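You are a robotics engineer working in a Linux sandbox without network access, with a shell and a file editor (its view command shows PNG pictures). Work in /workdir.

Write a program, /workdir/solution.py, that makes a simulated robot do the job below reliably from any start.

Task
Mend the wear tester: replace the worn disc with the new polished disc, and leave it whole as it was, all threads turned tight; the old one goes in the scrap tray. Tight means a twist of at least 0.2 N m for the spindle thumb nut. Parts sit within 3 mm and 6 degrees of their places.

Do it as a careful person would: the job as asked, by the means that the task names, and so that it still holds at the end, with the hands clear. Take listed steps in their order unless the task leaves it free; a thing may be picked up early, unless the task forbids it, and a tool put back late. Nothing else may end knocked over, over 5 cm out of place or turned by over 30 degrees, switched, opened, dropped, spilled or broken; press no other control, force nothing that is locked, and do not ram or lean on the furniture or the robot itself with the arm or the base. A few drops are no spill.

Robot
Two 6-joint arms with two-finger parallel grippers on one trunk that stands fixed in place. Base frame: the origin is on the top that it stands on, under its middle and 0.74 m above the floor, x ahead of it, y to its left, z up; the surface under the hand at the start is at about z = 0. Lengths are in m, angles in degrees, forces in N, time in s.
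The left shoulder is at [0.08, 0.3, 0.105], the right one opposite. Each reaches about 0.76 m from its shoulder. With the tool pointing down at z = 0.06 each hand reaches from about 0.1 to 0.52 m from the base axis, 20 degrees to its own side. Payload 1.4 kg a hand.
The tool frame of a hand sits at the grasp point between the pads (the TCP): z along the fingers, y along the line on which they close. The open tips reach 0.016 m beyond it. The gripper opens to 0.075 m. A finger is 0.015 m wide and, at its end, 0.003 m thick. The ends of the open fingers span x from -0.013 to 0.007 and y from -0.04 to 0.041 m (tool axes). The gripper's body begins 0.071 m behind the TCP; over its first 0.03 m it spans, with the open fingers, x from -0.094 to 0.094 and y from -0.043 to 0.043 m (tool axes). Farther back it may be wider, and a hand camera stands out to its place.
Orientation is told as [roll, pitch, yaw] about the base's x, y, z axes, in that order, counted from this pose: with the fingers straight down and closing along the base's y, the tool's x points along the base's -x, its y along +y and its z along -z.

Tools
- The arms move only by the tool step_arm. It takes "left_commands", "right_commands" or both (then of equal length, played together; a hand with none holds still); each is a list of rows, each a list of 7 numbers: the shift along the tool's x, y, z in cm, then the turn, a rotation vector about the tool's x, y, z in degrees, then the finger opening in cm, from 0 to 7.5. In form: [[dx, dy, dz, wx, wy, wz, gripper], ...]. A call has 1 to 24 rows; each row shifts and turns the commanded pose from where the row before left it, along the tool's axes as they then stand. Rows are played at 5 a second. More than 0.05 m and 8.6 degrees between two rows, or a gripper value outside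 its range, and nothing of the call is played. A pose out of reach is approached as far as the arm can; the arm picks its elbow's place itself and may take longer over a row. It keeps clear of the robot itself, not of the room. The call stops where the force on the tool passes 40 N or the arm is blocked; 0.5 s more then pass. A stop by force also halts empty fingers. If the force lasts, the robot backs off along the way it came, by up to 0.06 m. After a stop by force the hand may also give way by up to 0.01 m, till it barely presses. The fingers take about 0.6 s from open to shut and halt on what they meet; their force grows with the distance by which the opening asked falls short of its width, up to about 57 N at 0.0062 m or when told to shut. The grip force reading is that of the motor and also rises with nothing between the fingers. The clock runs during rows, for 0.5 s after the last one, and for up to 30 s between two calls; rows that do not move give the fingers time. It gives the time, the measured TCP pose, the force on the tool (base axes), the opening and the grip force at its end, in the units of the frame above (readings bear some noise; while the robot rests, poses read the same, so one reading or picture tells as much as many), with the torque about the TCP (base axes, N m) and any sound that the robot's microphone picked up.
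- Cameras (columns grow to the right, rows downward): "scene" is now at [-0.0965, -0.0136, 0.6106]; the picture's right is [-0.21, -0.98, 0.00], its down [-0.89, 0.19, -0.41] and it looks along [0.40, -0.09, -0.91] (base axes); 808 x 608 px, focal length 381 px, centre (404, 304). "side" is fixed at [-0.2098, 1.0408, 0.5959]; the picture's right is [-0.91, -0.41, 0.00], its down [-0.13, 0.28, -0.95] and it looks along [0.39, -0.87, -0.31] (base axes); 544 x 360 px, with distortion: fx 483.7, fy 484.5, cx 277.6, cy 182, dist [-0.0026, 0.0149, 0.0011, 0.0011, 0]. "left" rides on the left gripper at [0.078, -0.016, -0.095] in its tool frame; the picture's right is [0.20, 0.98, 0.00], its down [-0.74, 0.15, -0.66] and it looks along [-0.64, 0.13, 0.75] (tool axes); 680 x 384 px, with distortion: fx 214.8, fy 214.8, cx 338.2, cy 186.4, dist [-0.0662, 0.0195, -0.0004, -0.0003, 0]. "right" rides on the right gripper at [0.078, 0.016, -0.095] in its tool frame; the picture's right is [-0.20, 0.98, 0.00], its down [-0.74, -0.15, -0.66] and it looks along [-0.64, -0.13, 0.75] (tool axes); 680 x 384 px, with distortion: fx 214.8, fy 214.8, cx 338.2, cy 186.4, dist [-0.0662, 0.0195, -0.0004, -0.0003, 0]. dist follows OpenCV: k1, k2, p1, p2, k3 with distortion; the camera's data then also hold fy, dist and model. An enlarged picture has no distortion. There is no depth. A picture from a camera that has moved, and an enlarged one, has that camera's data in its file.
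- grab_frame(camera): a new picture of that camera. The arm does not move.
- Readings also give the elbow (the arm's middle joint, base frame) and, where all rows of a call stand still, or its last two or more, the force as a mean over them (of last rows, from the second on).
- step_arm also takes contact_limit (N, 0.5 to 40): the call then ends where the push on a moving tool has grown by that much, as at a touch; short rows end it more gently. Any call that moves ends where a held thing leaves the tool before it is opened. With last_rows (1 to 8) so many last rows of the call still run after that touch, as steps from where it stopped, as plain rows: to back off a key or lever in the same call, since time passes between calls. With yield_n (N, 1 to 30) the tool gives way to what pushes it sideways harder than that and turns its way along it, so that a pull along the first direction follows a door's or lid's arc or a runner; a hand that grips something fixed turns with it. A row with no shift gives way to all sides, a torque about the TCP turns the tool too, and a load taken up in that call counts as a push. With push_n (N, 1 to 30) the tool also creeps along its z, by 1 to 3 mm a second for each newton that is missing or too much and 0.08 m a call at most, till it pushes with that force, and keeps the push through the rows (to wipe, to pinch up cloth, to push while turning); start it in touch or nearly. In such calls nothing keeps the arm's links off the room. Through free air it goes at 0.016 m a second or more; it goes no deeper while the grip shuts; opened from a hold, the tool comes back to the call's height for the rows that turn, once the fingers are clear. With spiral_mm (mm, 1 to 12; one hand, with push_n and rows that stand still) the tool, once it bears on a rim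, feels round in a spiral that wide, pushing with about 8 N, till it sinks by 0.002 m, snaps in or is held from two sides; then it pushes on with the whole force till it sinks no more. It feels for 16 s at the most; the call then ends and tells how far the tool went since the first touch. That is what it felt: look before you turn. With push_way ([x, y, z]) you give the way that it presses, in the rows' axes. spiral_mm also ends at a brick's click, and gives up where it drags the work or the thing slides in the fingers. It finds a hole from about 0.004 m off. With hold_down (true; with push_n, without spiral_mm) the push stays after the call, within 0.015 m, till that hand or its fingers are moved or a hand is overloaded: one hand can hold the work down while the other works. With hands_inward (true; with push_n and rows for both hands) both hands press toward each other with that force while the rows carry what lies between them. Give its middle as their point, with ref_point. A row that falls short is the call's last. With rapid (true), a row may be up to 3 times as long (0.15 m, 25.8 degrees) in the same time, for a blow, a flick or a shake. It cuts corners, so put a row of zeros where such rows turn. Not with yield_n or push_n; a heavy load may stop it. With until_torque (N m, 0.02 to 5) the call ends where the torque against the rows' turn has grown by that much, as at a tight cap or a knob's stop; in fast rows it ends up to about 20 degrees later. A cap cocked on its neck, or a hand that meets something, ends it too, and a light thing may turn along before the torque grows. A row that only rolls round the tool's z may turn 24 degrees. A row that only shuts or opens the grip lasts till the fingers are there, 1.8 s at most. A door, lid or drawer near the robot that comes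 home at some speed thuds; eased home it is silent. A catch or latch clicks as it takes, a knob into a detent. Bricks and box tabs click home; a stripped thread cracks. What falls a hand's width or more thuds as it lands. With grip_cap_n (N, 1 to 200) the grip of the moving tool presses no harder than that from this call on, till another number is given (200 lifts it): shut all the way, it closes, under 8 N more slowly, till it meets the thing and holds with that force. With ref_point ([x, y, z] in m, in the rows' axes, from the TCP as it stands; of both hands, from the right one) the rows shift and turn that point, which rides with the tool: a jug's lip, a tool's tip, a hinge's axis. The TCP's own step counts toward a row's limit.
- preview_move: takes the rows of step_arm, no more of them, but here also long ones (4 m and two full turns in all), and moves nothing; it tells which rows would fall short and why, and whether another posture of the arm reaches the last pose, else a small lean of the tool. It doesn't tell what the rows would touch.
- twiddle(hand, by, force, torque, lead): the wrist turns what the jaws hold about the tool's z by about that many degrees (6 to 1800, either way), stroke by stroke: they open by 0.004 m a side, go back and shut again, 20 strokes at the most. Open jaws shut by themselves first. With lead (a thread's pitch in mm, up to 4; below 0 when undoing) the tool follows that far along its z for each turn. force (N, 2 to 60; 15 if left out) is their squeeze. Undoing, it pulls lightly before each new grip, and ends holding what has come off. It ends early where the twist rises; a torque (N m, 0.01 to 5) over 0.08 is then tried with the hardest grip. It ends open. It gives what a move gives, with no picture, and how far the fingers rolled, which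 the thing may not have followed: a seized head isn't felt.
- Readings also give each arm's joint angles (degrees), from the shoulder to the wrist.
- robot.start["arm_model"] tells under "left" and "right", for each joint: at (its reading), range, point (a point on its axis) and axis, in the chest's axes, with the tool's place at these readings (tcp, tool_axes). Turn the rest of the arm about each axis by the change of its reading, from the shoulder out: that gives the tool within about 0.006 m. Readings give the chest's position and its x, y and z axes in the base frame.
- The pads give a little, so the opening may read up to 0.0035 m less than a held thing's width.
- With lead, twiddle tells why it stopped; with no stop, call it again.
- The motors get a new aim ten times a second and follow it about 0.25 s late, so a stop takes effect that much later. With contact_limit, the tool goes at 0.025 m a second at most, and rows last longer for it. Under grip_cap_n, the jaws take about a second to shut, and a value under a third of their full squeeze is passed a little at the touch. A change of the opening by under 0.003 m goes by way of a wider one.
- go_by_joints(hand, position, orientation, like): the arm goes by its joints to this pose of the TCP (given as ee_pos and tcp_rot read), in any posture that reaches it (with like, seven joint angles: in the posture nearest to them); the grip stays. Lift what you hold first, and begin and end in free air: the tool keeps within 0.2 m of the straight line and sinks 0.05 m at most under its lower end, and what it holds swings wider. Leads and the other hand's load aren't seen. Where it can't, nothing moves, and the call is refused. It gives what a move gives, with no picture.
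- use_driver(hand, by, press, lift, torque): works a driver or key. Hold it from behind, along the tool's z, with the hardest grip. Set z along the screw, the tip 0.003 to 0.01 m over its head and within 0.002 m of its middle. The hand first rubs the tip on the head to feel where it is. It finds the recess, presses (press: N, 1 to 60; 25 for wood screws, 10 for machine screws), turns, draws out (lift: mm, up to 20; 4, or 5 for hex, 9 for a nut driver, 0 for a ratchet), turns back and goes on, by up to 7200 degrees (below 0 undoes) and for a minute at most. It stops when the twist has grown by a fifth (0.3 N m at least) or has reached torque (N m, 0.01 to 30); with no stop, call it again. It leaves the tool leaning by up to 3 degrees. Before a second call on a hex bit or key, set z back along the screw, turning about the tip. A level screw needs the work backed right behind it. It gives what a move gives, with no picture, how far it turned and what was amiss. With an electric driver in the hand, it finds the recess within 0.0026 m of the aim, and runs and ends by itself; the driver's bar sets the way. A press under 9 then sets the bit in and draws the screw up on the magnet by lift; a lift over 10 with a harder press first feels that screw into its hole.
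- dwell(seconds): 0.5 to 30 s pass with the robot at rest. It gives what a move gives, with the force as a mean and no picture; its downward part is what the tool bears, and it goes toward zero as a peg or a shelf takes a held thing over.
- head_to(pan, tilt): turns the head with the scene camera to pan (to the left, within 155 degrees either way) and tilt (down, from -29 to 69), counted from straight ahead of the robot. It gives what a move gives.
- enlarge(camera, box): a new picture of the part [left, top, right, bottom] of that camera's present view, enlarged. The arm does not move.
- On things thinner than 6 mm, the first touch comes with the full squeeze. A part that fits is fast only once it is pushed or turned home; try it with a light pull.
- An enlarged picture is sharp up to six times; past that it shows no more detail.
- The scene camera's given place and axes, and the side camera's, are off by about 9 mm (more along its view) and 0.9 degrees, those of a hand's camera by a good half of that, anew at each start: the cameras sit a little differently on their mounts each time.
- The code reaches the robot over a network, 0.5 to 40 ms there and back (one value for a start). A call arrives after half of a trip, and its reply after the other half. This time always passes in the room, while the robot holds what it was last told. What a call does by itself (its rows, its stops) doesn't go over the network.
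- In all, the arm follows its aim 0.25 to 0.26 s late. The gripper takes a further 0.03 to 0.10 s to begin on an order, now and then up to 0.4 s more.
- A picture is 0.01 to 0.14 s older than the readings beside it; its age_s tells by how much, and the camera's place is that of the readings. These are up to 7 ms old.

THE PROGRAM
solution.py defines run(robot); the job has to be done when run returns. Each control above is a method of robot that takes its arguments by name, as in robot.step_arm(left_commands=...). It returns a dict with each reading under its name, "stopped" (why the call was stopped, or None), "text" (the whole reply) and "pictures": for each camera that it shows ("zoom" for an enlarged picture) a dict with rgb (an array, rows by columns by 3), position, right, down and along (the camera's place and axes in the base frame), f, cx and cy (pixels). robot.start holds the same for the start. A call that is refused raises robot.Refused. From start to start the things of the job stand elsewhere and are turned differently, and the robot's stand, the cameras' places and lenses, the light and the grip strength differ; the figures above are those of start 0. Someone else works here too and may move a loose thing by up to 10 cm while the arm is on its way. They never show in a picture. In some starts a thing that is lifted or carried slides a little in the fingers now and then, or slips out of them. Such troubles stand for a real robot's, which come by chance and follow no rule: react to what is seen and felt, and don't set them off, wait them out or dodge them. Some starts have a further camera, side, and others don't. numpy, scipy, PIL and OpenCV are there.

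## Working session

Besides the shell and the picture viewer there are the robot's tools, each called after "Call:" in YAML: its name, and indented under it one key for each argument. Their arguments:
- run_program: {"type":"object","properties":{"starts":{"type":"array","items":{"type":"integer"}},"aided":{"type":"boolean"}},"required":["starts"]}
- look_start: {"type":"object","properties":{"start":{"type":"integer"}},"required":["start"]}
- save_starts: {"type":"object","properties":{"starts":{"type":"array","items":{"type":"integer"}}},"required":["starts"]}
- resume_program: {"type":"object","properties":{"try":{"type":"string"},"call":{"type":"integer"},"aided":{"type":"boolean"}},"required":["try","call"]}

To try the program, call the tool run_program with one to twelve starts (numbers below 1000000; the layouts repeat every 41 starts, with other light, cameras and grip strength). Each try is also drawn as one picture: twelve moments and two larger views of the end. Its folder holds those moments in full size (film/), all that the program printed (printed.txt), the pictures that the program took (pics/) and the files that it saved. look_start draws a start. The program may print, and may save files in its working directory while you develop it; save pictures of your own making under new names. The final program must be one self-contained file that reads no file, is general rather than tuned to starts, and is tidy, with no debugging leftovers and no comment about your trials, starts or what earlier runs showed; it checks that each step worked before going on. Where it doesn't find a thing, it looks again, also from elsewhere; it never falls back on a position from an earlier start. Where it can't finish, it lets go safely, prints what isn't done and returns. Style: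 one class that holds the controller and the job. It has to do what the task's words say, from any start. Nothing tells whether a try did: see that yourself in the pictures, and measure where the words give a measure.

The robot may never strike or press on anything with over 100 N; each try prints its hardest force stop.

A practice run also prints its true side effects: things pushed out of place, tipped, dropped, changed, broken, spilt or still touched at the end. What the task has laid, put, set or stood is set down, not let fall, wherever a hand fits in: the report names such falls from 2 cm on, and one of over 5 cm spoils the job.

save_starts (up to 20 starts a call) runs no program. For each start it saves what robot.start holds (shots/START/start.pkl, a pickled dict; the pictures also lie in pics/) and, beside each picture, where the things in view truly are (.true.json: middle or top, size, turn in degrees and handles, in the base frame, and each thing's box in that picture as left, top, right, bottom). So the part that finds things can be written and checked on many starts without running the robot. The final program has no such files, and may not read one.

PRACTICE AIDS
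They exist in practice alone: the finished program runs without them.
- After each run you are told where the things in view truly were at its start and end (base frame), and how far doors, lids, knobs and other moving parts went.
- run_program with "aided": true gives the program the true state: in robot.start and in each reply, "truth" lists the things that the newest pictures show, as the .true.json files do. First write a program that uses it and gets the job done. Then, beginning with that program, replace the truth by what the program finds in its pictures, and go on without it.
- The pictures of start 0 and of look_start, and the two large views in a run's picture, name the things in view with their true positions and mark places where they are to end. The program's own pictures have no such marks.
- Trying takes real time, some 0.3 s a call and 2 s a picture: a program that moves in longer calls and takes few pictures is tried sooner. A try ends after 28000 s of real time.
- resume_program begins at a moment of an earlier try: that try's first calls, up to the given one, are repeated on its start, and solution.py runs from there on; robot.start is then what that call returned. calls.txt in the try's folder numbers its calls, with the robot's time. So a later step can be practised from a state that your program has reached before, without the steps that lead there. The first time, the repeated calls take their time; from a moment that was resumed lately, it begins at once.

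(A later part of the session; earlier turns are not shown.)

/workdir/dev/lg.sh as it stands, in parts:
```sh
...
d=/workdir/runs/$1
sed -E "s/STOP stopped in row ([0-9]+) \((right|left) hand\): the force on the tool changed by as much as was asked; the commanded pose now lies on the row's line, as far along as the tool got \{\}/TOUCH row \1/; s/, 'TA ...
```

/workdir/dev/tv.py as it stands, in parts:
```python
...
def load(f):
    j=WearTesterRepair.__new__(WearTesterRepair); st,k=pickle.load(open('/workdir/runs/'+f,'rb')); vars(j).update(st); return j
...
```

Call:
run_program:
  starts: [201,202,203,205,206,207,208,209,210,211,212,213]

```text
start 201: the program ran to its end; ended at 623 s after 395 calls; force stops 0; side effects: none; picture: runs/033_start201/film.png
truly, at the start (base frame, m): wear tester base middle [0.221, -0.038, 0.055], turned -34.0 degrees; polished disc middle [0.289, -0.252, 0.02], turned -59.0 degrees; clamp washer middle [0.215, -0.028, 0.07], turned -34.0 degrees; pin bridge middle [0.222, -0.032, 0.105], turned -34.0 degrees; wear pin middle [0.234, -0.041, 0.117], turned -34.0 degrees; pin weight middle [0.234, -0.041, 0.148], turned -34.0 degrees; spindle thumb nut middle [0.215, -0.028, 0.081], turned -34.0 degrees; worn disc middle [0.215, -0.028, 0.062], turned -34.0 degrees; scrap tray floor top [0.226, 0.2, 0.004], turned -122.0 degrees; leaflet middle [0.546, -0.254, 0.133], turned -80.0 degrees; disc stand middle [0.289, -0.252, 0.012], turned -59.0 degrees; scrap tray middle [0.226, 0.2, 0.014], turned -122.0 degrees
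truly, at the end (base frame, m): wear tester base middle [0.221, -0.038, 0.055], turned -34.0 degrees; polished disc middle [0.215, -0.028, 0.062], turned -64.0 degrees; clamp washer middle [0.215, -0.028, 0.07], turned -84.0 degrees; pin bridge middle [0.221, -0.032, 0.105], turned -34.0 degrees; wear pin middle [0.234, -0.04, 0.117], turned -34.0 degrees; pin weight middle [0.234, -0.039, 0.148], turned -35.0 degrees; spindle thumb nut middle [0.215, -0.028, 0.081], turned 123.0 degrees; worn disc middle [0.224, 0.201, 0.008], turned -31.0 degrees; scrap tray floor top [0.226, 0.2, 0.004], turned -122.0 degrees; disc stand middle [0.288, -0.252, 0.012], turned -59.0 degrees; scrap tray middle [0.226, 0.2, 0.014], turned -122.0 degrees; purple exposure panel middle [0.308, -0.793, 0.068], turned -90.0 degrees; leaflet middle [0.546, -0.254, 0.133], turned -80.0 degrees
calls 395 t 622.6 cpu 54

start 202: the program ran to its end; ended at 637 s after 395 calls; force stops 0; side effects: none; picture: runs/033_start202/film.png
truly, at the start (base frame, m): wear tester base middle [0.23, -0.039, 0.055], turned -97.0 degrees; polished disc middle [0.295, -0.273, 0.02], turned -110.0 degrees; clamp washer middle [0.236, -0.029, 0.07], turned -97.0 degrees; pin bridge middle [0.235, -0.037, 0.105], turned -97.0 degrees; wear pin middle [0.233, -0.052, 0.117], turned -97.0 degrees; pin weight middle [0.233, -0.052, 0.148], turned -97.0 degrees; spindle thumb nut middle [0.236, -0.029, 0.081], turned -97.0 degrees; worn disc middle [0.236, -0.029, 0.062], turned -97.0 degrees; scrap tray floor top [0.485, 0.159, 0.004], turned -75.0 degrees; leaflet middle [0.534, -0.32, 0.133], turned -93.0 degrees; disc stand middle [0.295, -0.273, 0.012], turned -110.0 degrees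; scrap tray middle [0.485, 0.159, 0.014], turned -75.0 degrees
truly, at the end (base frame, m): wear tester base middle [0.23, -0.039, 0.055], turned -97.0 degrees; polished disc middle [0.235, -0.029, 0.062], turned -57.0 degrees; clamp washer middle [0.236, -0.029, 0.07], turned -107.0 degrees; pin bridge middle [0.235, -0.038, 0.105], turned -97.0 degrees; wear pin middle [0.233, -0.053, 0.117], turned -98.0 degrees; pin weight middle [0.235, -0.054, 0.148], turned -96.0 degrees; spindle thumb nut middle [0.236, -0.029, 0.081], turned 56.0 degrees; worn disc middle [0.486, 0.159, 0.008], turned -39.0 degrees; scrap tray floor top [0.485, 0.158, 0.004], turned -75.0 degrees; disc stand middle [0.292, -0.273, 0.012], turned -110.0 degrees; leaflet middle [0.534, -0.32, 0.133], turned -93.0 degrees; purple exposure panel middle [0.308, -0.793, 0.068], turned -90.0 degrees
calls 395 t 636.7 cpu 64

start 203: the program ran to its end; ended at 728 s after 401 calls; force stops 0; side effects: none; picture: runs/033_start203/film.png
truly, at the start (base frame, m): wear tester base middle [0.177, -0.045, 0.055], turned -87.0 degrees; polished disc middle [0.163, -0.218, 0.02], turned -93.0 degrees; clamp washer middle [0.182, -0.034, 0.07], turned -87.0 degrees; pin bridge middle [0.182, -0.042, 0.105], turned -87.0 degrees; wear pin middle [0.183, -0.057, 0.117], turned -87.0 degrees; pin weight middle [0.183, -0.057, 0.148], turned -87.0 degrees; spindle thumb nut middle [0.181, -0.034, 0.081], turned -87.0 degrees; worn disc middle [0.182, -0.034, 0.062], turned -87.0 degrees; scrap tray floor top [0.353, 0.112, 0.004], turned -121.0 degrees; leaflet middle [0.507, -0.304, 0.133], turned -104.0 degrees; scrap tray middle [0.353, 0.112, 0.014], turned -121.0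 degrees; disc stand middle [0.163, -0.218, 0.012], turned -93.0 degrees
truly, at the end (base frame, m): wear tester base middle [0.177, -0.045, 0.055], turned -87.0 degrees; polished disc middle [0.181, -0.034, 0.062], turned -87.0 degrees; clamp washer middle [0.181, -0.035, 0.07], turned -87.0 degrees; pin bridge middle [0.182, -0.042, 0.105], turned -87.0 degrees; wear pin middle [0.183, -0.057, 0.117], turned -89.0 degrees; pin weight middle [0.184, -0.058, 0.148], turned -70.0 degrees; spindle thumb nut middle [0.181, -0.034, 0.081], turned 106.0 degrees; worn disc middle [0.357, 0.11, 0.008], turned -92.0 degrees; scrap tray floor top [0.353, 0.112, 0.004], turned -121.0 degrees; disc stand middle [0.163, -0.218, 0.012], turned -94.0 degrees; yellow exposure panel middle [0.236, -0.793, 0.068], turned -90.0 degrees; purple exposure panel middle [0.308, -0.793, 0.068], turned -90.0 degrees; leaflet middle [0.507, -0.304, 0.133], turned -104.0 degrees; green exposure panel middle [0.236, -0.855, 0.068], turned -90.0 degrees; scrap tray middle [0.353, 0.112, 0.014], turned -121.0 degrees; red exposure panel middle [0.308, -0.855, 0.068], turned -90.0 degrees
calls 401 t 728.4 cpu 155

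start 205: the program ran to its end; ended at 620 s after 343 calls; force stops 0; side effects: none; picture: runs/033_start205/film.png
truly, at the start (base frame, m): wear tester base middle [0.256, -0.151, 0.055], turned -114.0 degrees; polished disc middle [0.181, -0.378, 0.02], turned -100.0 degrees; clamp washer middle [0.265, -0.144, 0.07], turned -114.0 degrees; pin bridge middle [0.262, -0.152, 0.105], turned -114.0 degrees; wear pin middle [0.256, -0.165, 0.117], turned -114.0 degrees; pin weight middle [0.256, -0.165, 0.148], turned -114.0 degrees; spindle thumb nut middle [0.265, -0.144, 0.081], turned -114.0 degrees; worn disc middle [0.265, -0.144, 0.062], turned -114.0 degrees; scrap tray floor top [0.353, 0.082, 0.004], turned -109.0 degrees; leaflet middle [0.521, -0.497, 0.133], turned -90.0 degrees; scrap tray middle [0.353, 0.082, 0.014], turned -109.0 degrees; disc stand middle [0.181, -0.378, 0.012], turned -100.0 degrees
truly, at the end (base frame, m): wear tester base middle [0.256, -0.151, 0.055], turned -114.0 degrees; polished disc middle [0.181, -0.378, 0.02], turned -100.0 degrees; clamp washer middle [0.265, -0.144, 0.062], turned -123.0 degrees; pin bridge middle [0.071, -0.596, 0.012], turned 90.0 degrees; wear pin middle [0.07, -0.581, 0.051], turned 90.0 degrees; pin weight middle [0.347, -0.422, 0.012], turned -139.0 degrees; spindle thumb nut middle [0.165, -0.576, 0.008], turned 165.0 degrees; worn disc middle [0.359, 0.082, 0.008], turned -100.0 degrees; scrap tray floor top [0.353, 0.082, 0.004], turned -109.0 degrees; disc stand middle [0.181, -0.378, 0.012], turned -100.0 degrees; leaflet middle [0.521, -0.497, 0.133], turned -90.0 degrees; scrap tray middle [0.353, 0.082, 0.014], turned -109.0 degrees
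Setback: the new disc is not where it was
Setback: the washer is not where it was
Not done (the washer is nowhere to be seen): washer to tester; nut to tester; bridge to tester; weight to pin
calls 343 t 620.2 cpu 221

start 206: the program ran to its end; ended at 587 s after 391 calls; force stops 0; side effects: none; picture: runs/033_start206/film.png
truly, at the start (base frame, m): wear tester base middle [0.325, -0.092, 0.055], turned -45.0 degrees; polished disc middle [0.428, -0.313, 0.02], turned -25.0 degrees; clamp washer middle [0.322, -0.081, 0.07], turned -45.0 degrees; pin bridge middle [0.327, -0.087, 0.105], turned -45.0 degrees; wear pin middle [0.338, -0.098, 0.117], turned -45.0 degrees; pin weight middle [0.338, -0.098, 0.148], turned -45.0 degrees; spindle thumb nut middle [0.322, -0.081, 0.081], turned -45.0 degrees; worn disc middle [0.322, -0.081, 0.062], turned -45.0 degrees; scrap tray floor top [0.227, 0.103, 0.004], turned -35.0 degrees; disc stand middle [0.428, -0.313, 0.012], turned -25.0 degrees; scrap tray middle [0.227, 0.103, 0.014], turned -35.0 degrees; leaflet middle [0.665, -0.106, 0.133], turned -45.0 degrees
truly, at the end (base frame, m): wear tester base middle [0.325, -0.092, 0.055], turned -45.0 degrees; polished disc middle [0.322, -0.081, 0.062], turned -25.0 degrees; clamp washer middle [0.321, -0.081, 0.07], turned -46.0 degrees; pin bridge middle [0.328, -0.086, 0.105], turned -45.0 degrees; wear pin middle [0.339, -0.097, 0.117], turned -47.0 degrees; pin weight middle [0.34, -0.097, 0.148], turned -43.0 degrees; spindle thumb nut middle [0.322, -0.081, 0.081], turned 60.0 degrees; worn disc middle [0.23, 0.101, 0.008], turned -63.0 degrees; scrap tray floor top [0.227, 0.103, 0.004], turned -35.0 degrees; disc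 stand middle [0.427, -0.313, 0.012], turned -25.0 degrees; scrap tray middle [0.227, 0.103, 0.014], turned -35.0 degrees
calls 391 t 586.9 cpu 50

start 207: the program ran to its end; ended at 617 s after 386 calls; force stops 0; side effects: none; picture: runs/033_start207/film.png
truly, at the start (base frame, m): wear tester base middle [0.328, -0.147, 0.055], turned -89.0 degrees; polished disc middle [0.311, -0.35, 0.02], turned -109.0 degrees; clamp washer middle [0.333, -0.137, 0.07], turned -89.0 degrees; pin bridge middle [0.333, -0.145, 0.105], turned -89.0 degrees; wear pin middle [0.334, -0.16, 0.117], turned -89.0 degrees; pin weight middle [0.334, -0.16, 0.148], turned -89.0 degrees; spindle thumb nut middle [0.333, -0.137, 0.081], turned -89.0 degrees; worn disc middle [0.333, -0.137, 0.062], turned -89.0 degrees; scrap tray floor top [0.358, 0.163, 0.004], turned -58.0 degrees; leaflet middle [0.524, -0.385, 0.133], turned -86.0 degrees; disc stand middle [0.311, -0.35, 0.012], turned -109.0 degrees; scrap tray middle [0.358, 0.163, 0.014], turned -58.0 degrees
truly, at the end (base frame, m): wear tester base middle [0.328, -0.147, 0.055], turned -89.0 degrees; polished disc middle [0.333, -0.136, 0.062], turned -29.0 degrees; clamp washer middle [0.333, -0.137, 0.07], turned -87.0 degrees; pin bridge middle [0.334, -0.145, 0.105], turned -89.0 degrees; wear pin middle [0.335, -0.161, 0.117], turned -88.0 degrees; pin weight middle [0.335, -0.161, 0.148], turned -85.0 degrees; spindle thumb nut middle [0.333, -0.137, 0.081], turned 38.0 degrees; worn disc middle [0.361, 0.163, 0.008], turned -48.0 degrees; scrap tray floor top [0.358, 0.163, 0.004], turned -58.0 degrees; disc stand middle [0.31, -0.35, 0.012], turned -109.0 degrees; leaflet middle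 [0.524, -0.385, 0.133], turned -86.0 degrees; scrap tray middle [0.358, 0.163, 0.014], turned -58.0 degrees
calls 386 t 617.1 cpu 66

start 208: the program ran to its end; ended at 594 s after 383 calls; force stops 0; side effects: none; picture: runs/033_start208/film.png
truly, at the start (base frame, m): wear tester base middle [0.342, -0.115, 0.055], turned -88.0 degrees; polished disc middle [0.528, -0.203, 0.02], turned -61.0 degrees; clamp washer middle [0.347, -0.105, 0.07], turned -88.0 degrees; pin bridge middle [0.347, -0.113, 0.105], turned -88.0 degrees; wear pin middle [0.348, -0.128, 0.117], turned -88.0 degrees; pin weight middle [0.348, -0.128, 0.148], turned -88.0 degrees; spindle thumb nut middle [0.347, -0.105, 0.081], turned -88.0 degrees; worn disc middle [0.347, -0.105, 0.062], turned -88.0 degrees; scrap tray floor top [0.27, 0.113, 0.004], turned -50.0 degrees; disc stand middle [0.528, -0.203, 0.012], turned -61.0 degrees; scrap tray middle [0.27, 0.113, 0.014], turned -50.0 degrees; leaflet middle [0.597, -0.02, 0.133], turned -44.0 degrees
truly, at the end (base frame, m): wear tester base middle [0.342, -0.115, 0.055], turned -88.0 degrees; polished disc middle [0.347, -0.105, 0.062], turned 22.0 degrees; clamp washer middle [0.347, -0.105, 0.07], turned -88.0 degrees; pin bridge middle [0.347, -0.113, 0.105], turned -88.0 degrees; wear pin middle [0.348, -0.129, 0.117], turned -87.0 degrees; pin weight middle [0.348, -0.129, 0.148], turned -82.0 degrees; spindle thumb nut middle [0.347, -0.105, 0.081], turned 26.0 degrees; worn disc middle [0.279, 0.116, 0.008], turned -52.0 degrees; scrap tray floor top [0.27, 0.113, 0.004], turned -50.0 degrees; scrap tray middle [0.27, 0.113, 0.014], turned -50.0 degrees
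calls 383 t 593.7 cpu 56

start 209: the program ran to its end; ended at 616 s after 380 calls; force stops 0; side effects: none; picture: runs/033_start209/film.png
truly, at the start (base frame, m): wear tester base middle [0.229, -0.047, 0.055], turned -118.0 degrees; polished disc middle [0.363, -0.274, 0.02], turned -53.0 degrees; clamp washer middle [0.239, -0.041, 0.07], turned -118.0 degrees; pin bridge middle [0.235, -0.048, 0.105], turned -118.0 degrees; wear pin middle [0.228, -0.061, 0.117], turned -118.0 degrees; pin weight middle [0.228, -0.061, 0.148], turned -118.0 degrees; spindle thumb nut middle [0.239, -0.041, 0.081], turned -118.0 degrees; worn disc middle [0.239, -0.041, 0.062], turned -118.0 degrees; scrap tray floor top [0.336, 0.18, 0.004], turned -64.0 degrees; disc stand middle [0.363, -0.274, 0.012], turned -53.0 degrees; leaflet middle [0.553, -0.353, 0.133], turned -91.0 degrees; scrap tray middle [0.336, 0.18, 0.014], turned -64.0 degrees
truly, at the end (base frame, m): wear tester base middle [0.229, -0.047, 0.055], turned -118.0 degrees; polished disc middle [0.239, -0.041, 0.062], turned -38.0 degrees; clamp washer middle [0.239, -0.041, 0.07], turned -118.0 degrees; pin bridge middle [0.235, -0.048, 0.105], turned -118.0 degrees; wear pin middle [0.228, -0.062, 0.117], turned -118.0 degrees; pin weight middle [0.229, -0.063, 0.148], turned -117.0 degrees; spindle thumb nut middle [0.239, -0.041, 0.081], turned 35.0 degrees; worn disc middle [0.34, 0.185, 0.008], turned -54.0 degrees; scrap tray floor top [0.336, 0.18, 0.004], turned -64.0 degrees; disc stand middle [0.359, -0.274, 0.012], turned -53.0 degrees; scrap tray middle [0.336, 0.18, 0.014], turned -64.0 degrees; yellow exposure panel middle [0.236, -0.793, 0.068], turned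 -90.0 degrees; purple exposure panel middle [0.308, -0.793, 0.068], turned -90.0 degrees; leaflet middle [0.553, -0.353, 0.133], turned -91.0 degrees; green exposure panel middle [0.236, -0.855, 0.068], turned -90.0 degrees
calls 380 t 616.1 cpu 64

start 210: the program ran to its end; ended at 652 s after 380 calls; force stops 0; side effects: none; picture: runs/033_start210/film.png
truly, at the start (base frame, m): wear tester base middle [0.244, -0.066, 0.055], turned -122.0 degrees; polished disc middle [0.224, -0.291, 0.02], turned -76.0 degrees; clamp washer middle [0.253, -0.061, 0.07], turned -122.0 degrees; pin bridge middle [0.249, -0.067, 0.105], turned -122.0 degrees; wear pin middle [0.241, -0.08, 0.117], turned -122.0 degrees; pin weight middle [0.241, -0.08, 0.148], turned -122.0 degrees; spindle thumb nut middle [0.253, -0.061, 0.081], turned -122.0 degrees; worn disc middle [0.253, -0.061, 0.062], turned -122.0 degrees; scrap tray floor top [0.369, 0.264, 0.004], turned -57.0 degrees; leaflet middle [0.499, -0.257, 0.133], turned -84.0 degrees; scrap tray middle [0.369, 0.264, 0.014], turned -57.0 degrees; disc stand middle [0.224, -0.291, 0.012], turned -76.0 degrees
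truly, at the end (base frame, m): wear tester base middle [0.244, -0.066, 0.055], turned -122.0 degrees; polished disc middle [0.253, -0.06, 0.062], turned 29.0 degrees; clamp washer middle [0.253, -0.06, 0.07], turned 158.0 degrees; pin bridge middle [0.249, -0.067, 0.105], turned -122.0 degrees; wear pin middle [0.242, -0.079, 0.117], turned -123.0 degrees; pin weight middle [0.242, -0.078, 0.148], turned -105.0 degrees; spindle thumb nut middle [0.253, -0.061, 0.081], turned -164.0 degrees; worn disc middle [0.374, 0.268, 0.008], turned -58.0 degrees; scrap tray floor top [0.369, 0.264, 0.004], turned -57.0 degrees; disc stand middle [0.223, -0.291, 0.012], turned -76.0 degrees; scrap tray middle [0.369, 0.264, 0.014], turned -57.0 degrees; yellow exposure panel middle [0.236, -0.793, 0.068], turned -90.0 degrees; purple exposure panel middle [0.308, -0.793, 0.068], turned -90.0 degrees; leaflet middle [0.499, -0.257, 0.133], turned -84.0 degrees; green exposure panel middle [0.236, -0.855, 0.068], turned -90.0 degrees; red exposure panel middle [0.308, -0.855, 0.068], turned -90.0 degrees
calls 380 t 652.4 cpu 86

start 211: the program ran to its end; ended at 616 s after 384 calls; force stops 0; side effects: none; picture: runs/033_start211/film.png
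truly, at the start (base frame, m): wear tester base middle [0.354, -0.135, 0.055], turned -75.0 degrees; polished disc middle [0.177, -0.295, 0.02], turned -115.0 degrees; clamp washer middle [0.356, -0.124, 0.07], turned -75.0 degrees; pin bridge middle [0.358, -0.132, 0.105], turned -75.0 degrees; wear pin middle [0.362, -0.146, 0.117], turned -75.0 degrees; pin weight middle [0.362, -0.146, 0.148], turned -75.0 degrees; spindle thumb nut middle [0.356, -0.124, 0.081], turned -75.0 degrees; worn disc middle [0.356, -0.124, 0.062], turned -75.0 degrees; scrap tray floor top [0.257, 0.151, 0.004], turned -76.0 degrees; leaflet middle [0.561, -0.366, 0.133], turned -91.0 degrees; scrap tray middle [0.257, 0.151, 0.014], turned -76.0 degrees; disc stand middle [0.177, -0.295, 0.012], turned -115.0 degrees
truly, at the end (base frame, m): wear tester base middle [0.354, -0.135, 0.055], turned -75.0 degrees; polished disc middle [0.356, -0.124, 0.062], turned -65.0 degrees; clamp washer middle [0.356, -0.124, 0.07], turned -78.0 degrees; pin bridge middle [0.358, -0.132, 0.105], turned -75.0 degrees; wear pin middle [0.362, -0.147, 0.117], turned -75.0 degrees; pin weight middle [0.363, -0.148, 0.148], turned -75.0 degrees; spindle thumb nut middle [0.356, -0.124, 0.081], turned 122.0 degrees; worn disc middle [0.258, 0.146, 0.008], turned -96.0 degrees; scrap tray floor top [0.256, 0.15, 0.004], turned -76.0 degrees; disc stand middle [0.177, -0.295, 0.012], turned -115.0 degrees; scrap tray middle [0.256, 0.15, 0.014], turned -76.0 degrees; leaflet middle [0.561, -0.366, 0.133], turned -91.0 degrees
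calls 384 t 615.7 cpu 64

start 212: the program ran to its end; ended at 633 s after 392 calls; force stops 0; side effects: none; picture: runs/033_start212/film.png
truly, at the start (base frame, m): wear tester base middle [0.224, -0.007, 0.055], turned -149.0 degrees; polished disc middle [0.227, -0.289, 0.02], turned -113.0 degrees; clamp washer middle [0.235, -0.006, 0.07], turned -149.0 degrees; pin bridge middle [0.229, -0.01, 0.105], turned -149.0 degrees; wear pin middle [0.216, -0.018, 0.117], turned -149.0 degrees; pin weight middle [0.216, -0.018, 0.148], turned -149.0 degrees; spindle thumb nut middle [0.235, -0.006, 0.081], turned -149.0 degrees; worn disc middle [0.235, -0.006, 0.062], turned -149.0 degrees; scrap tray floor top [0.369, 0.221, 0.004], turned -103.0 degrees; scrap tray middle [0.369, 0.221, 0.014], turned -103.0 degrees; leaflet middle [0.54, -0.273, 0.133], turned -102.0 degrees; disc stand middle [0.227, -0.289, 0.012], turned -113.0 degrees
truly, at the end (base frame, m): wear tester base middle [0.224, -0.007, 0.055], turned -149.0 degrees; polished disc middle [0.235, -0.006, 0.062], turned -159.0 degrees; clamp washer middle [0.235, -0.006, 0.07], turned -137.0 degrees; pin bridge middle [0.229, -0.01, 0.105], turned -149.0 degrees; wear pin middle [0.216, -0.018, 0.117], turned -150.0 degrees; pin weight middle [0.218, -0.018, 0.148], turned -150.0 degrees; spindle thumb nut middle [0.235, -0.006, 0.081], turned -46.0 degrees; worn disc middle [0.365, 0.219, 0.008], turned -102.0 degrees; scrap tray floor top [0.364, 0.216, 0.004], turned -102.0 degrees; disc stand middle [0.225, -0.289, 0.012], turned -113.0 degrees; yellow exposure panel middle [0.236, -0.793, 0.068], turned -90.0 degrees; scrap tray middle [0.364, 0.216, 0.014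], turned -102.0 degrees; purple exposure panel middle [0.308, -0.793, 0.068], turned -90.0 degrees; leaflet middle [0.54, -0.273, 0.133], turned -102.0 degrees; green exposure panel middle [0.236, -0.855, 0.068], turned -90.0 degrees; red exposure panel middle [0.308, -0.855, 0.068], turned -90.0 degrees
calls 392 t 632.9 cpu 76

start 213: the program ran to its end; ended at 644 s after 393 calls; force stops 0; side effects: none; picture: runs/033_start213/film.png
truly, at the start (base frame, m): wear tester base middle [0.326, -0.107, 0.055], turned -114.0 degrees; polished disc middle [0.271, -0.33, 0.02], turned -120.0 degrees; clamp washer middle [0.334, -0.1, 0.07], turned -114.0 degrees; pin bridge middle [0.331, -0.107, 0.105], turned -114.0 degrees; wear pin middle [0.325, -0.121, 0.117], turned -114.0 degrees; pin weight middle [0.325, -0.121, 0.148], turned -114.0 degrees; spindle thumb nut middle [0.334, -0.1, 0.081], turned -114.0 degrees; worn disc middle [0.334, -0.1, 0.062], turned -114.0 degrees; scrap tray floor top [0.291, 0.121, 0.004], turned -96.0 degrees; leaflet middle [0.56, -0.327, 0.133], turned -86.0 degrees; disc stand middle [0.271, -0.33, 0.012], turned -120.0 degrees; scrap tray middle [0.291, 0.121, 0.014], turned -96.0 degrees
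truly, at the end (base frame, m): wear tester base middle [0.326, -0.107, 0.055], turned -114.0 degrees; polished disc middle [0.334, -0.1, 0.062], turned -34.0 degrees; clamp washer middle [0.334, -0.1, 0.07], turned -105.0 degrees; pin bridge middle [0.332, -0.107, 0.105], turned -114.0 degrees; wear pin middle [0.326, -0.121, 0.117], turned -114.0 degrees; pin weight middle [0.327, -0.12, 0.148], turned -142.0 degrees; spindle thumb nut middle [0.334, -0.1, 0.081], turned 42.0 degrees; worn disc middle [0.295, 0.12, 0.008], turned -66.0 degrees; scrap tray floor top [0.291, 0.121, 0.004], turned -96.0 degrees; disc stand middle [0.27, -0.329, 0.012], turned -120.0 degrees; scrap tray middle [0.291, 0.121, 0.014], turned -96.0 degrees; leaflet middle [0.56, -0.327, 0.133], turned -86.0 degrees; yellow exposure panel middle [0.236, -0.893, 0.068], turned -90.0 degrees; purple exposure panel middle [0.308, -0.893, 0.068], turned -90.0 degrees
calls 393 t 643.8 cpu 66
```

```bash
cd /workdir/dev; grep -A45 "== new disc" ../runs/033_start205/log.txt | sed -E "s/ +/ /g; s/ merit 0\.[0-9]+//; s/, 'TABLE'//" | cut -c1-170 | head -50
```

```text
== new disc -> tester #247 t=466.6
== washer -> tester #247 t=466.6
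 plan merit 10.5 right [-110 264 17 0 0 0] w 28 down 0->0 cpu 0.2
 #249 travel left [ 50 200 210 -20 0 0] cpu 0.1 gaps [44. 13.] from [ 26. 162.] to [158. 13.] n 22
 #250 travel right [-110 264 48 0 0 0] cpu 0.0 gaps [25. 60.] from [14. 60.] to [25. 64.] n 2
 #251 fit136 look_at ['washer'] d[-0.3 -1.1 -0.5|0.1 0.6 0.0] share 0.83 n 120 ev 26
 #252 descend z 29.7 calls 1 miss[0.2 -0.2 -1.7|0.3 0.2 -0.0] trim[0.9 -0.3 0.5|-0.3 0.2 0.1] F[-0.4, 0.1, 0.9]
 #253 fit137 look_at ['washer'] d[-0.6 -0.4 -0.7|0.1 0.2 -0.0] share 0.67 n 96 ev 14
 #254 descend z 16.8 calls 1 miss[0.2 0.5 -1.1|0.3 -0.0 0.2] trim[1.1 -0.5 -1.2|-0.0 0.4 0.1] F[-0.4, 0.2, -0.5]
 #255 fingers 0 gap 26.5 force 57.4 F[-0.8, -2.4, 1.1]
 #257 fit138 look_at_load ['washer'] d[-1.9 -0.0 2.0|-0.1 0.1 -0.0] share 0.78 n 97 ev 28
 #259 travel right [ 42 253 130 -1 0 14] cpu 1.9 gaps [ 30. -12.] from [28. 63.] to [30. 84.] n 33
 #260 fit139 look_at ['new disc'] d[0.6 0.0 0.1|-0.0 -0.2 -0.2] share 0.80 n 368 ev 155
 #261 fit140 look_at_load ['washer'] d[-0.3 -0.1 0.5|0.1 -0.1 -0.0] share 0.78 n 95 ev 26
 #262 descend z 114.8 calls 1 miss[0.7 0.7 2.1|0.2 -0.1 -0.1] trim[-1.9 -0.7 -0.9|-0.3 0.1 0.4] F[-0.1, 1.3, 1.6]
 #263 fit141 look_at ['new disc'] d[-0.5 -0.6 1.1|-0.1 0.1 0.3] share 0.82 n 417 ev 151
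 #264 descend z 105.8 calls 1 miss[0.4 -0.3 -0.8|0.2 0.1 -0.1] trim[-1.3 -0.1 1.2|-0.1 0.0 0.3] F[0.2, 0.7, 0.4]
 #269 touch high -8.4 off[-0.5 0.8 -8.2|-0.1 -0.3 0.3]
 #270 fingers 48 gap 47.7 force 0.1 F[0.9, -0.5, 0.0]
 #272 fit142 look_at ['new disc'] d[0.0 -0.5 -0.3|-0.1 0.1 -0.0] share 0.75 n 412 ev 154
 #273 fit143 identify ['washer'] d[-0.7 -0.7 -2.1|-0.0 0.1 0.0] share 0.43 n 42 ev -5 tilt 0 z 64
!! #273 the washer is not where it was
!! back off #273
 #274 fingers 68 gap 67.7 force 0.0 F[-0.5, -1.0, -0.8]
== washer -> tester #275 t=512.9
 #276 travel right [ 42 253 158 -3 0 0] cpu 0.0 gaps [48. 72.] from [53. 80.] to [48. 72.] n 4
 #277 fit144 look_at ['new disc'] d[0.1 0.4 -0.2|-0.1 -0.0 -0.3] share 0.80 n 529 ev 175
 #278 fit145 identify ['washer'] d[0.1 0.1 -0.8|-0.0 0.1 0.0] share 0.30 n 30 ev -5 tilt 0 z 66
 #278 fit146 identify ['washer'] d[0.5 0.3 0.6|-0.0 0.0 0.0] share 0.20 n 29 ev -19 tilt 0 z 84
 identify 2 guesses cpu 0.1
 #280 fit168 identify ['washer'] d[-8.2 19.1 -0.5|-3.1 -1.7 25.2] share 0.37 n 39 ev 4 tilt 93 z 43
 #280 fit171 identify ['washer'] d[-7.2 18.8 -0.8|-4.8 -2.3 -4.1] share 0.36 n 38 ev 4 tilt 95 z 43
 #280 fit149 identify ['washer'] d[0.0 0.0 0.0|0.0 0.0 0.0] share 0.00 n 0 ev 0 tilt 25 z 0
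 identify 28 guesses cpu 2.7
 #281 fit175 identify ['washer'] d[-17.8 9.5 -0.9|0.1 0.2 0.0] share 0.17 n 4 ev -4 tilt 0 z -1
 #281 fit179 identify ['washer'] d[-6.0 14.5 -0.5|2.6 1.2 1.2] share 0.04 n 1 ev -5 tilt 28 z -1
 #281 fit190 identify ['washer'] d[-9.4 15.3 -0.6|-0.2 -0.2 -4.8] share 0.04 n 1 ev -5 tilt 90 z -1
 identify 17 guesses cpu 2.0
 #282 fit213 identify ['washer'] d[-0.9 5.8 -0.1|-0.4 0.0 -6.5] share 0.75 n 12 ev 5 tilt 90 z 44
 #282 fit192 identify ['washer'] d[0.0 0.0 0.0|0.0 0.0 0.0] share 0.00 n 0 ev 0 tilt 0 z 0
 #282 fit194 identify ['washer'] d[0.0 0.0 0.0|0.0 0.0 0.0] share 0.00 n 0 ev 0 tilt 25 z 0
 identify 26 guesses cpu 1.7
 #283 fit225 identify ['washer'] d[7.9 7.5 0.7|-3.9 2.7 -4.9] share 0.34 n 40 ev 3 tilt 95 z 0
 #283 fit223 identify ['washer'] d[14.9 5.1 0.9|0.0 -0.8 2.7] share 0.36 n 41 ev 2 tilt 89 z 1
 #283 fit228 identify ['washer'] d[12.1 6.3 0.7|-2.9 -3.4 -10.7] share 0.40 n 56 ev 2 tilt 94 z 0
 identify 11 guesses cpu 1.4
```

```bash
cd /workdir/dev; grep -B32 "== new disc" ../runs/033_start205/log.txt | sed -E "s/ +/ /g; s/ merit 0\.[0-9]+//; s/, 'TABLE'//" | cut -c1-170 | head -50; cat ../runs/033_start205/printed.txt
```

```text
 #207 fingers 0 gap 26.6 force 56.8 F[0.4, 0.7, 2.9]
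 #209 fit123 look_at_load ['washer'] d[0.7 0.0 -0.8|-0.0 -1.4 0.0] share 0.82 n 102 ev 23
 parking [-110 266 17 1 0 0] 0->0 cpu 0.5
 #212 travel right [-110 266 57 1 0 0] cpu 2.1 gaps [ 29. -12.] from [19. 96.] to [35. 64.] n 32
 #213 descend z 28.9 calls 1 miss[0.1 0.1 -0.0|0.1 -0.1 -0.1] trim[-1.3 0.1 -1.7|0.4 0.0 0.2] F[-1.3, 2.2, -0.1]
 #216 touch high 3.5 off[-0.8 0.1 4.3|-0.1 0.1 -0.0]
 #217 fingers 48 gap 47.6 force 0.1 F[0.0, 0.9, 2.0]
 #219 fit124 look_at ['washer'] d[1.9 0.6 2.4|0.2 0.9 -0.0] share 0.79 n 114 ev 24
== worn disc -> tray #219 t=424.2
 plan merit 8.5 left [-66 468 74 -17 -2 -7] w 58 down 0->0 cpu 0.7
 #220 fingers 75 gap 75.0 force 0.0 F[-0.7, 0.4, 0.2]
 #221 fit125 calibrate [] d[3.9 1.1 -4.1|0.0 0.2 0.1] share 0.86 n 153 ev 79
 #222 travel left [-66 200 210 -20 0 0] cpu 0.7 gaps [ 99. -12.] from [146. 14.] to [ 99. -12.] n 21
 #223 fit126 look_at ['new disc'] d[8.2 16.8 1.1|-1.0 -0.9 -0.3] share 0.88 n 720 ev 301
 #224 travel left [-66 468 124 -17 -2 -7] cpu 0.1 gaps [32. -8.] from [ 89. -16.] to [ 32. 125.] n 16
 #225 fit127 look_at ['new disc'] d[-1.1 0.3 2.5|0.5 -0.3 0.3] share 0.81 n 599 ev 238
 #226 descend z 87.2 calls 1 miss[0.6 0.7 7.3|-1.0 -0.5 0.1] trim[1.4 -0.2 -4.5|0.6 0.1 0.2] F[3.0, -6.3, 1.4]
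 #227 fit128 look_at ['new disc'] d[1.3 0.1 0.8|0.1 -0.0 0.0] share 0.80 n 493 ev 166
 #228 descend z 74.3 calls 1 miss[-0.2 -0.2 0.7|0.1 -0.0 -0.1] trim[2.0 0.5 2.8|-0.4 -0.4 0.3] F[1.3, -4.1, 1.2]
 #229 fingers 0 gap 56.6 force 56.8 F[-0.4, 0.9, 0.2]
 #231 fit129 look_at_load ['worn disc'] d[0.8 -0.1 -0.3|0.8 1.9 -0.3] share 0.64 n 149 ev 30
 #232 travel left [-36 342 73 -18 -7 -22] cpu 0.1 gaps [ 31. 129.] from [ 28. 130.] to [ 37. 155.] n 14
 #233 fit130 look_at ['tray'] d[1.1 -7.1 -4.2|1.3 1.5 -0.4] share 0.73 n 175 ev 58
 #234 fit131 look_at_load ['worn disc'] d[0.2 0.1 -0.1|0.8 -0.4 -0.3] share 0.71 n 163 ev 17
 #235 descend z 56.5 calls 1 miss[1.6 0.7 2.7|-0.0 -0.4 -0.2] trim[2.7 -2.7 0.9|-0.8 -0.6 0.0] F[-0.3, 0.5, -1.0]
 #236 fit132 look_at ['tray'] d[-0.3 2.0 0.5|-1.1 0.1 0.1] share 0.65 n 177 ev 54
 #238 descend z 47.5 calls 2 miss[-0.6 -0.4 -0.8|0.1 0.2 0.2] trim[5.0 -2.1 7.8|-1.2 -1.7 -0.1] F[1.9, -1.0, -1.3]
 #243 touch high 3.1 off[-0.0 1.0 3.7|-0.4 -0.5 -0.3]
 #244 fingers 78 gap 75.0 force 0.0 F[0.1, -0.7, -1.4]
 #246 fit133 look_at ['worn disc'] d[0.3 0.1 -0.4|0.1 0.1 -0.2] share 0.50 n 225 ev 37
 #246 fit134 look_at ['worn disc'] d[-0.5 5.6 1.5|-0.4 -2.2 0.3] share 0.62 n 277 ev 82
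 #247 fit135 identify ['worn disc'] d[5.8 0.0 0.2|-0.7 -0.6 0.0] share 0.89 n 218 ev 40 tilt 1 z 4
== new disc -> tester #247 t=466.6
Setback: the new disc is not where it was
Setback: the washer is not where it was
Not done (the washer is nowhere to be seen): washer to tester; nut to tester; bridge to tester; weight to pin
calls 343 t 620.2 cpu 221
```

```bash
cd /workdir/dev; head -32 ../runs/033_start205/log.txt | sed -E "s/ +/ /g; s/ merit 0\.[0-9]+//; s/, 'TABLE'//" | cut -c1-150
```

```text
 #2 fit0 fit_at ['worn disc'] d[1.9 13.6 17.2|4.1 -1.1 -1.3] share 0.39 n 357 ev 20
 #2 fit1 fit_at ['worn disc'] d[0.3 -2.5 -1.0|-0.2 0.4 -1.4] share 0.92 n 900 ev 408
 #2 fit2 fit_at ['worn disc'] d[-14.9 -1.0 5.8|0.3 -0.2 -1.4] share 0.27 n 212 ev -51
 #2 fit3 fit_at ['worn disc'] d[15.9 1.6 4.5|-0.2 0.0 -1.3] share 0.27 n 208 ev -47
 #3 fit4 fit_at ['worn disc'] d[0.0 -0.8 1.0|-0.1 -0.0 -0.0] share 0.86 n 842 ev 297
 #3 found tester table mid [ 0.249 -0.132 0.022] tilt 0 yaw -114 | truth None tilt None yaw None
 #4 fit5 fit_at ['new disc'] d[-1.2 -5.6 -10.2|-0.1 0.3 13.4] share 0.23 n 116 ev -16
 #4 fit6 fit_at ['new disc'] d[17.4 -25.4 -99.3|0.2 1.5 -0.5] share 0.46 n 205 ev 44
 #4 fit7 fit_at ['new disc'] d[3.5 6.8 3.3|-0.2 -0.2 -7.9] share 0.43 n 170 ev 3
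 #4 fit8 fit_at ['new disc'] d[-17.9 -6.9 16.6|0.1 -0.4 -0.5] share 0.39 n 172 ev 28
 #5 fit9 fit_at ['new disc'] d[-8.6 -12.2 33.8|4.2 3.2 1.4] share 0.39 n 176 ev 3
 #6 travel left [ 50 200 210 -20 0 0] cpu 0.1 gaps [126. 13.] from [104. 74.] to [144. 13.] n 15
 #7 travel right [-45 200 210 -20 0 0] cpu 2.3 gaps [ 63. -44.] from [ 83. -44.] to [122. 32.] n 17
 #8 fit10 fit_at ['new disc'] d[-0.8 -5.4 -12.8|-0.1 0.3 13.5] share 0.23 n 116 ev -15
 #8 fit11 fit_at ['new disc'] d[17.9 -28.0 -99.5|0.4 1.4 -7.9] share 0.46 n 207 ev 45
 #8 fit12 fit_at ['new disc'] d[-4.9 -4.7 2.7|-0.0 0.1 -2.6] share 0.29 n 115 ev -2
 #8 fit13 fit_at ['new disc'] d[0.5 11.9 -2.5|-0.0 -0.0 -4.4] share 0.27 n 119 ev -3
 #9 fit14 fit_at ['new disc'] d[0.2 -0.2 1.8|0.2 0.6 2.5] share 0.23 n 92 ev -23
 #10 fit15 fit_at ['new disc'] d[0.1 0.7 3.2|-0.0 0.6 1.1] share 0.45 n 160 ev 28
 #11 fit16 fit_at ['new disc'] d[-2.2 25.2 13.4|0.1 2.8 -0.5] share 0.49 n 156 ev 22
 #12 travel right [ 45 200 210 -20 0 0] cpu 0.2 gaps [29. -4.] from [122. 36.] to [29. -4.] n 20
 #13 fit17 fit_at ['new disc'] d[0.9 -16.0 8.3|-0.1 -0.2 -1.9] share 0.50 n 162 ev 32
 #13 fit18 fit_at ['new disc'] d[-1.2 -5.5 -10.2|-0.1 0.3 13.4] share 0.23 n 116 ev -15
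 #13 fit19 fit_at ['new disc'] d[16.8 -24.9 -97.3|0.1 1.4 -0.5] share 0.43 n 192 ev 37
 #13 fit20 fit_at ['new disc'] d[6.6 -6.5 -0.4|0.0 0.0 2.2] share 0.05 n 19 ev -64
 #14 fit21 fit_at ['new disc'] d[-6.9 0.9 11.2|-0.8 -1.6 -0.5] share 0.37 n 113 ev 6
 #15 fit22 fit_at ['new disc'] d[15.2 -9.2 -7.9|0.5 -0.1 8.5] share 0.49 n 209 ev 41
 #15 fit23 fit_at ['new disc'] d[8.8 5.8 -1.8|-0.3 0.1 -4.2] share 0.42 n 147 ev 21
 #15 fit24 fit_at ['new disc'] d[7.0 -27.3 -0.9|-0.1 0.1 4.9] share 0.25 n 100 ev -28
 #15 fit25 fit_at ['new disc'] d[3.4 -39.5 -1.6|-0.1 0.2 -12.0] share 0.51 n 119 ev 20
 #16 fit26 fit_at ['new disc'] d[-12.1 1.8 -23.1|0.2 0.5 0.0] share 0.15 n 19 ev -16
 #17 travel right [ 0 200 210 -20 0 0] cpu 0.1 gaps [42. -4.] from [29. -4.] to [75. 54.] n 12
```

```bash
cd /workdir/dev; sed -n 33,90p ../runs/033_start205/log.txt | sed -E "s/ +/ /g; s/ merit 0\.[0-9]+//; s/, 'TABLE'//" | grep -v "share 0.[0-4]" | cut -c1-150 | head -30; rm -f m.png; python3 sf.py 033_start205 5 9 10 17 21 16
```

```text
 #20 fit35 fit_at ['new disc'] d[25.2 -7.6 -27.1|-0.1 -0.1 1.9] share 0.66 n 285 ev 44
 #22 travel right [ 80 200 210 -20 0 0] cpu 0.7 gaps [ 49. -28.] from [76. 54.] to [ 49. -25.] n 18
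 #25 fit45 fit_at ['new disc'] d[5.4 17.9 0.8|-0.5 0.2 1.5] share 0.51 n 178 ev 28
 #28 travel right [-80 200 210 -20 0 0] cpu 1.1 gaps [ 28. -28.] from [ 50. -25.] to [141. -11.] n 28
 #33 travel right [ 20 200 210 -20 0 0] cpu 0.1 gaps [33. -8.] from [140. -11.] to [33. 32.] n 17
 #38 travel right [-20 200 210 -20 0 0] cpu 0.0 gaps [39. 38.] from [33. 33.] to [109. 64.] n 8
 #41 fit71 fit_at ['new disc'] d[22.1 -6.8 -30.2|0.6 -0.0 -2.9] share 0.54 n 233 ev 21
 #42 found stand lost mid [0. 0. 0.008] tilt 0 yaw 0 | truth None tilt None yaw None
!! back off #42
 #43 fingers 95 gap 74.9 force 0.1 F[0.3, 1.1, -0.5]
 #46 fit75 fit_at ['stand'] d[21.7 -28.3 -98.9|0.4 1.4 -7.9] share 0.61 n 194 ev 68
```

View /workdir/dev/m.png

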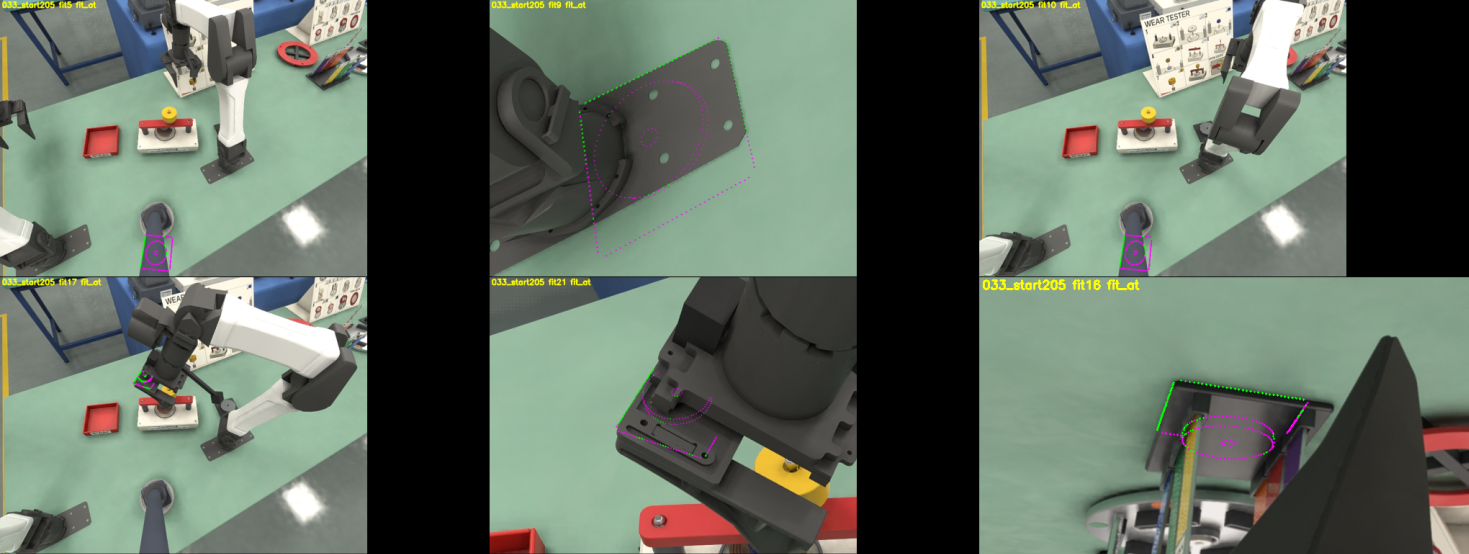

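```bash
cd /workdir/dev; sed -n '/back off #42/,/== weight/p' ../runs/033_start205/log.txt | sed -E "s/ +/ /g; s/ merit 0\.[0-9]+//; s/, 'TABLE'//" | grep -v "fit_at.*share 0.[0-4]" | cut -c1-150 | tail -16; python3 - <<'E'
import json,glob
for s in range(40):
    f=glob.glob(f'/workdir/shots/{s}/pics/*scene.true.json')
    if not f: continue
    d=json.load(open(f[0])); d=d if isinstance(d,list) else d.get('things',d)
    st=[t for t in d if t['name']=='disc stand']
    if not st: print(s,'no stand in scene'); continue
    import numpy as np
    c=np.array(st[0]['centre'][:2])-(0.08,-0.3); r=np.hypot(*c)
    if r<0.2: print(s,round(r,3),round(np.degrees(np.arctan2(c[1],c[0]))))
E
```

```text
 #52 fit85 fit_at ['stand'] d[-2.1 29.5 15.4|0.5 2.7 -0.0] share 0.57 n 148 ev 33
 #52 found stand table mid [ 0.209 -0.91 0.008] tilt 0 yaw 1 | truth None tilt None yaw None
 #53 fit86 fit_at ['tray'] d[0.2 -1.4 -5.2|0.5 -0.2 3.3] share 0.84 n 300 ev 154
 #54 fit87 fit_at ['tray'] d[-6.8 9.1 14.1|-0.1 0.0 0.0] share 0.95 n 337 ev 112
 #54 found tray table mid [0.337 0.094 0.014] tilt 0 yaw 71 | truth None tilt None yaw None
 #55 fingers 75 gap 74.9 force 0.0 F[0.9, 0.2, 0.2]
 #56 fit88 calibrate [] d[-3.7 3.0 -1.6|-0.1 0.2 -0.2] share 0.87 n 154 ev 84
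 #57 travel right [ 42 200 210 -20 0 0] cpu 0.7 gaps [ 31. -14.] from [124. 13.] to [31. 8.] n 19
 #58 fit89 look_at ['new disc'] d[19.6 24.0 -8.1|-1.4 -3.1 1.1] share 0.78 n 640 ev 194
 #59 travel right [ 42 213 198 -12 0 0] cpu 0.1 gaps [ 21. -12.] from [ 33. -20.] to [21. 24.] n 5
 #60 fit90 look_at ['worn disc'] d[0.8 -2.7 2.3|0.1 -0.1 -0.1] share 0.74 n 606 ev 173
 #61 fit91 identify ['new disc'] d[0.3 0.2 0.3|-0.0 -0.1 0.0] share 0.61 n 69 ev 21 tilt 0 z 59
 #61 fit92 identify ['new disc'] d[-0.5 -1.2 -1.4|0.1 -0.2 0.0] share 0.44 n 43 ev 1 tilt 0 z 83
 identify 2 guesses cpu 0.1
 #61 found new disc tester mid [ 0.249 -0.132 0.062] tilt 0 yaw -114 | truth None tilt None yaw None
== weight -> table #62 t=144.1
0 0.128 -38
5 0.144 4
6 0.097 3
7 0.147 4
8 0.193 -9
11 0.166 -33
12 0.154 -9
13 0.125 -34
15 0.134 -17
17 0.142 -3
23 0.153 31
24 0.181 -3
26 0.197 11
27 0.161 -25
31 0.142 18
33 0.191 -27
34 0.149 -31
35 0.179 -28
39 0.117 45
```

```bash
cd /workdir/runs; for w in stand tray tester; do echo $w; for d in 02[1-9]_* 03*; do grep -B1 -m1 "found $w table" $d/log.txt 2>/dev/null | head -1 | sed -E "s/.*#([0-9]+) .*share ([0-9.]+) n ([0-9]+).*/\2 n\3 #\1 $d/"; done | sort | awk 'NR<=7{printf "%s; ", $0} END{print NR}'; done; for d in 02[1-9]_* 03*; do grep -m1 "found stand table" $d/log.txt 2>/dev/null | awk -v d=$d '{n=substr($1,2)+0; if(n>6) printf "%s:%s ", d, n}'; done; cat ../dev/off.py
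```

```text
stand
0.56 n200 #40 028_start13; 0.56 n202 #40 029_start13; 0.57 n148 #52 033_start205; 0.61 n169 #10 026_start151; 0.62 n137 #10 025_start110; 0.72 n312 #24 021_start13; 0.79 n352 #5 033_start206; 123
tray
0.74 n303 #7 022_start17; 0.74 n303 #7 028_start17; 0.74 n303 #7 029_start17; 0.75 n211 #6 021_start13; 0.77 n271 #12 026_start157; 0.78 n283 #7 027_start19; 0.78 n283 #7 032_start19; 123
tester
0.80 n863 #3 033_start202; 0.81 n633 #3 025_start110; 0.81 n826 #3 031_start33; 0.81 n826 #3 032_start33; 0.82 n591 #3 025_start111; 0.82 n615 #3 033_start212; 0.82 n624 #3 033_start201; 123
021_start1:8 021_start11:18 021_start12:8 021_start13:24 021_start15:8 021_start2:8 021_start23:8 021_start39:8 021_start4:8 021_start5:8 021_start6:8 021_start7:8 025_start101:8 025_start103:8 025_start104:8 025_start109:8 025_start110:10 025_start111:8 026_start151:10 026_start152:8 026_start156:8 026_start157:10 026_start158:8 026_start159:8 028_start13:40 028_start21:9 029_start13:40 029_start21:9 031_start33:9 032_start11:9 032_start21:9 032_start33:9 033_start203:16 033_start205:52 033_start211:9 # offline: a job from a saved state, wide pictures by call number
from sf import *
import re as _re
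def job(r,state):
    st,k=pickle.load(open(f'{rundir(r)}/state_{state}.pkl','rb')); j=WearTesterRepair.__new__(WearTesterRepair); vars(j).update(st); return j
def calls(r,a,b):
    for l in open(rundir(r)+'/calls.txt'):
        if a<=int(l.split()[0])<=b: print(l.strip()[:110])
def sceneview(j,r,call):
    v=make_view(loadpic(picfile(r,call))); v.pose=j.scene_error@v.pose; return v
```

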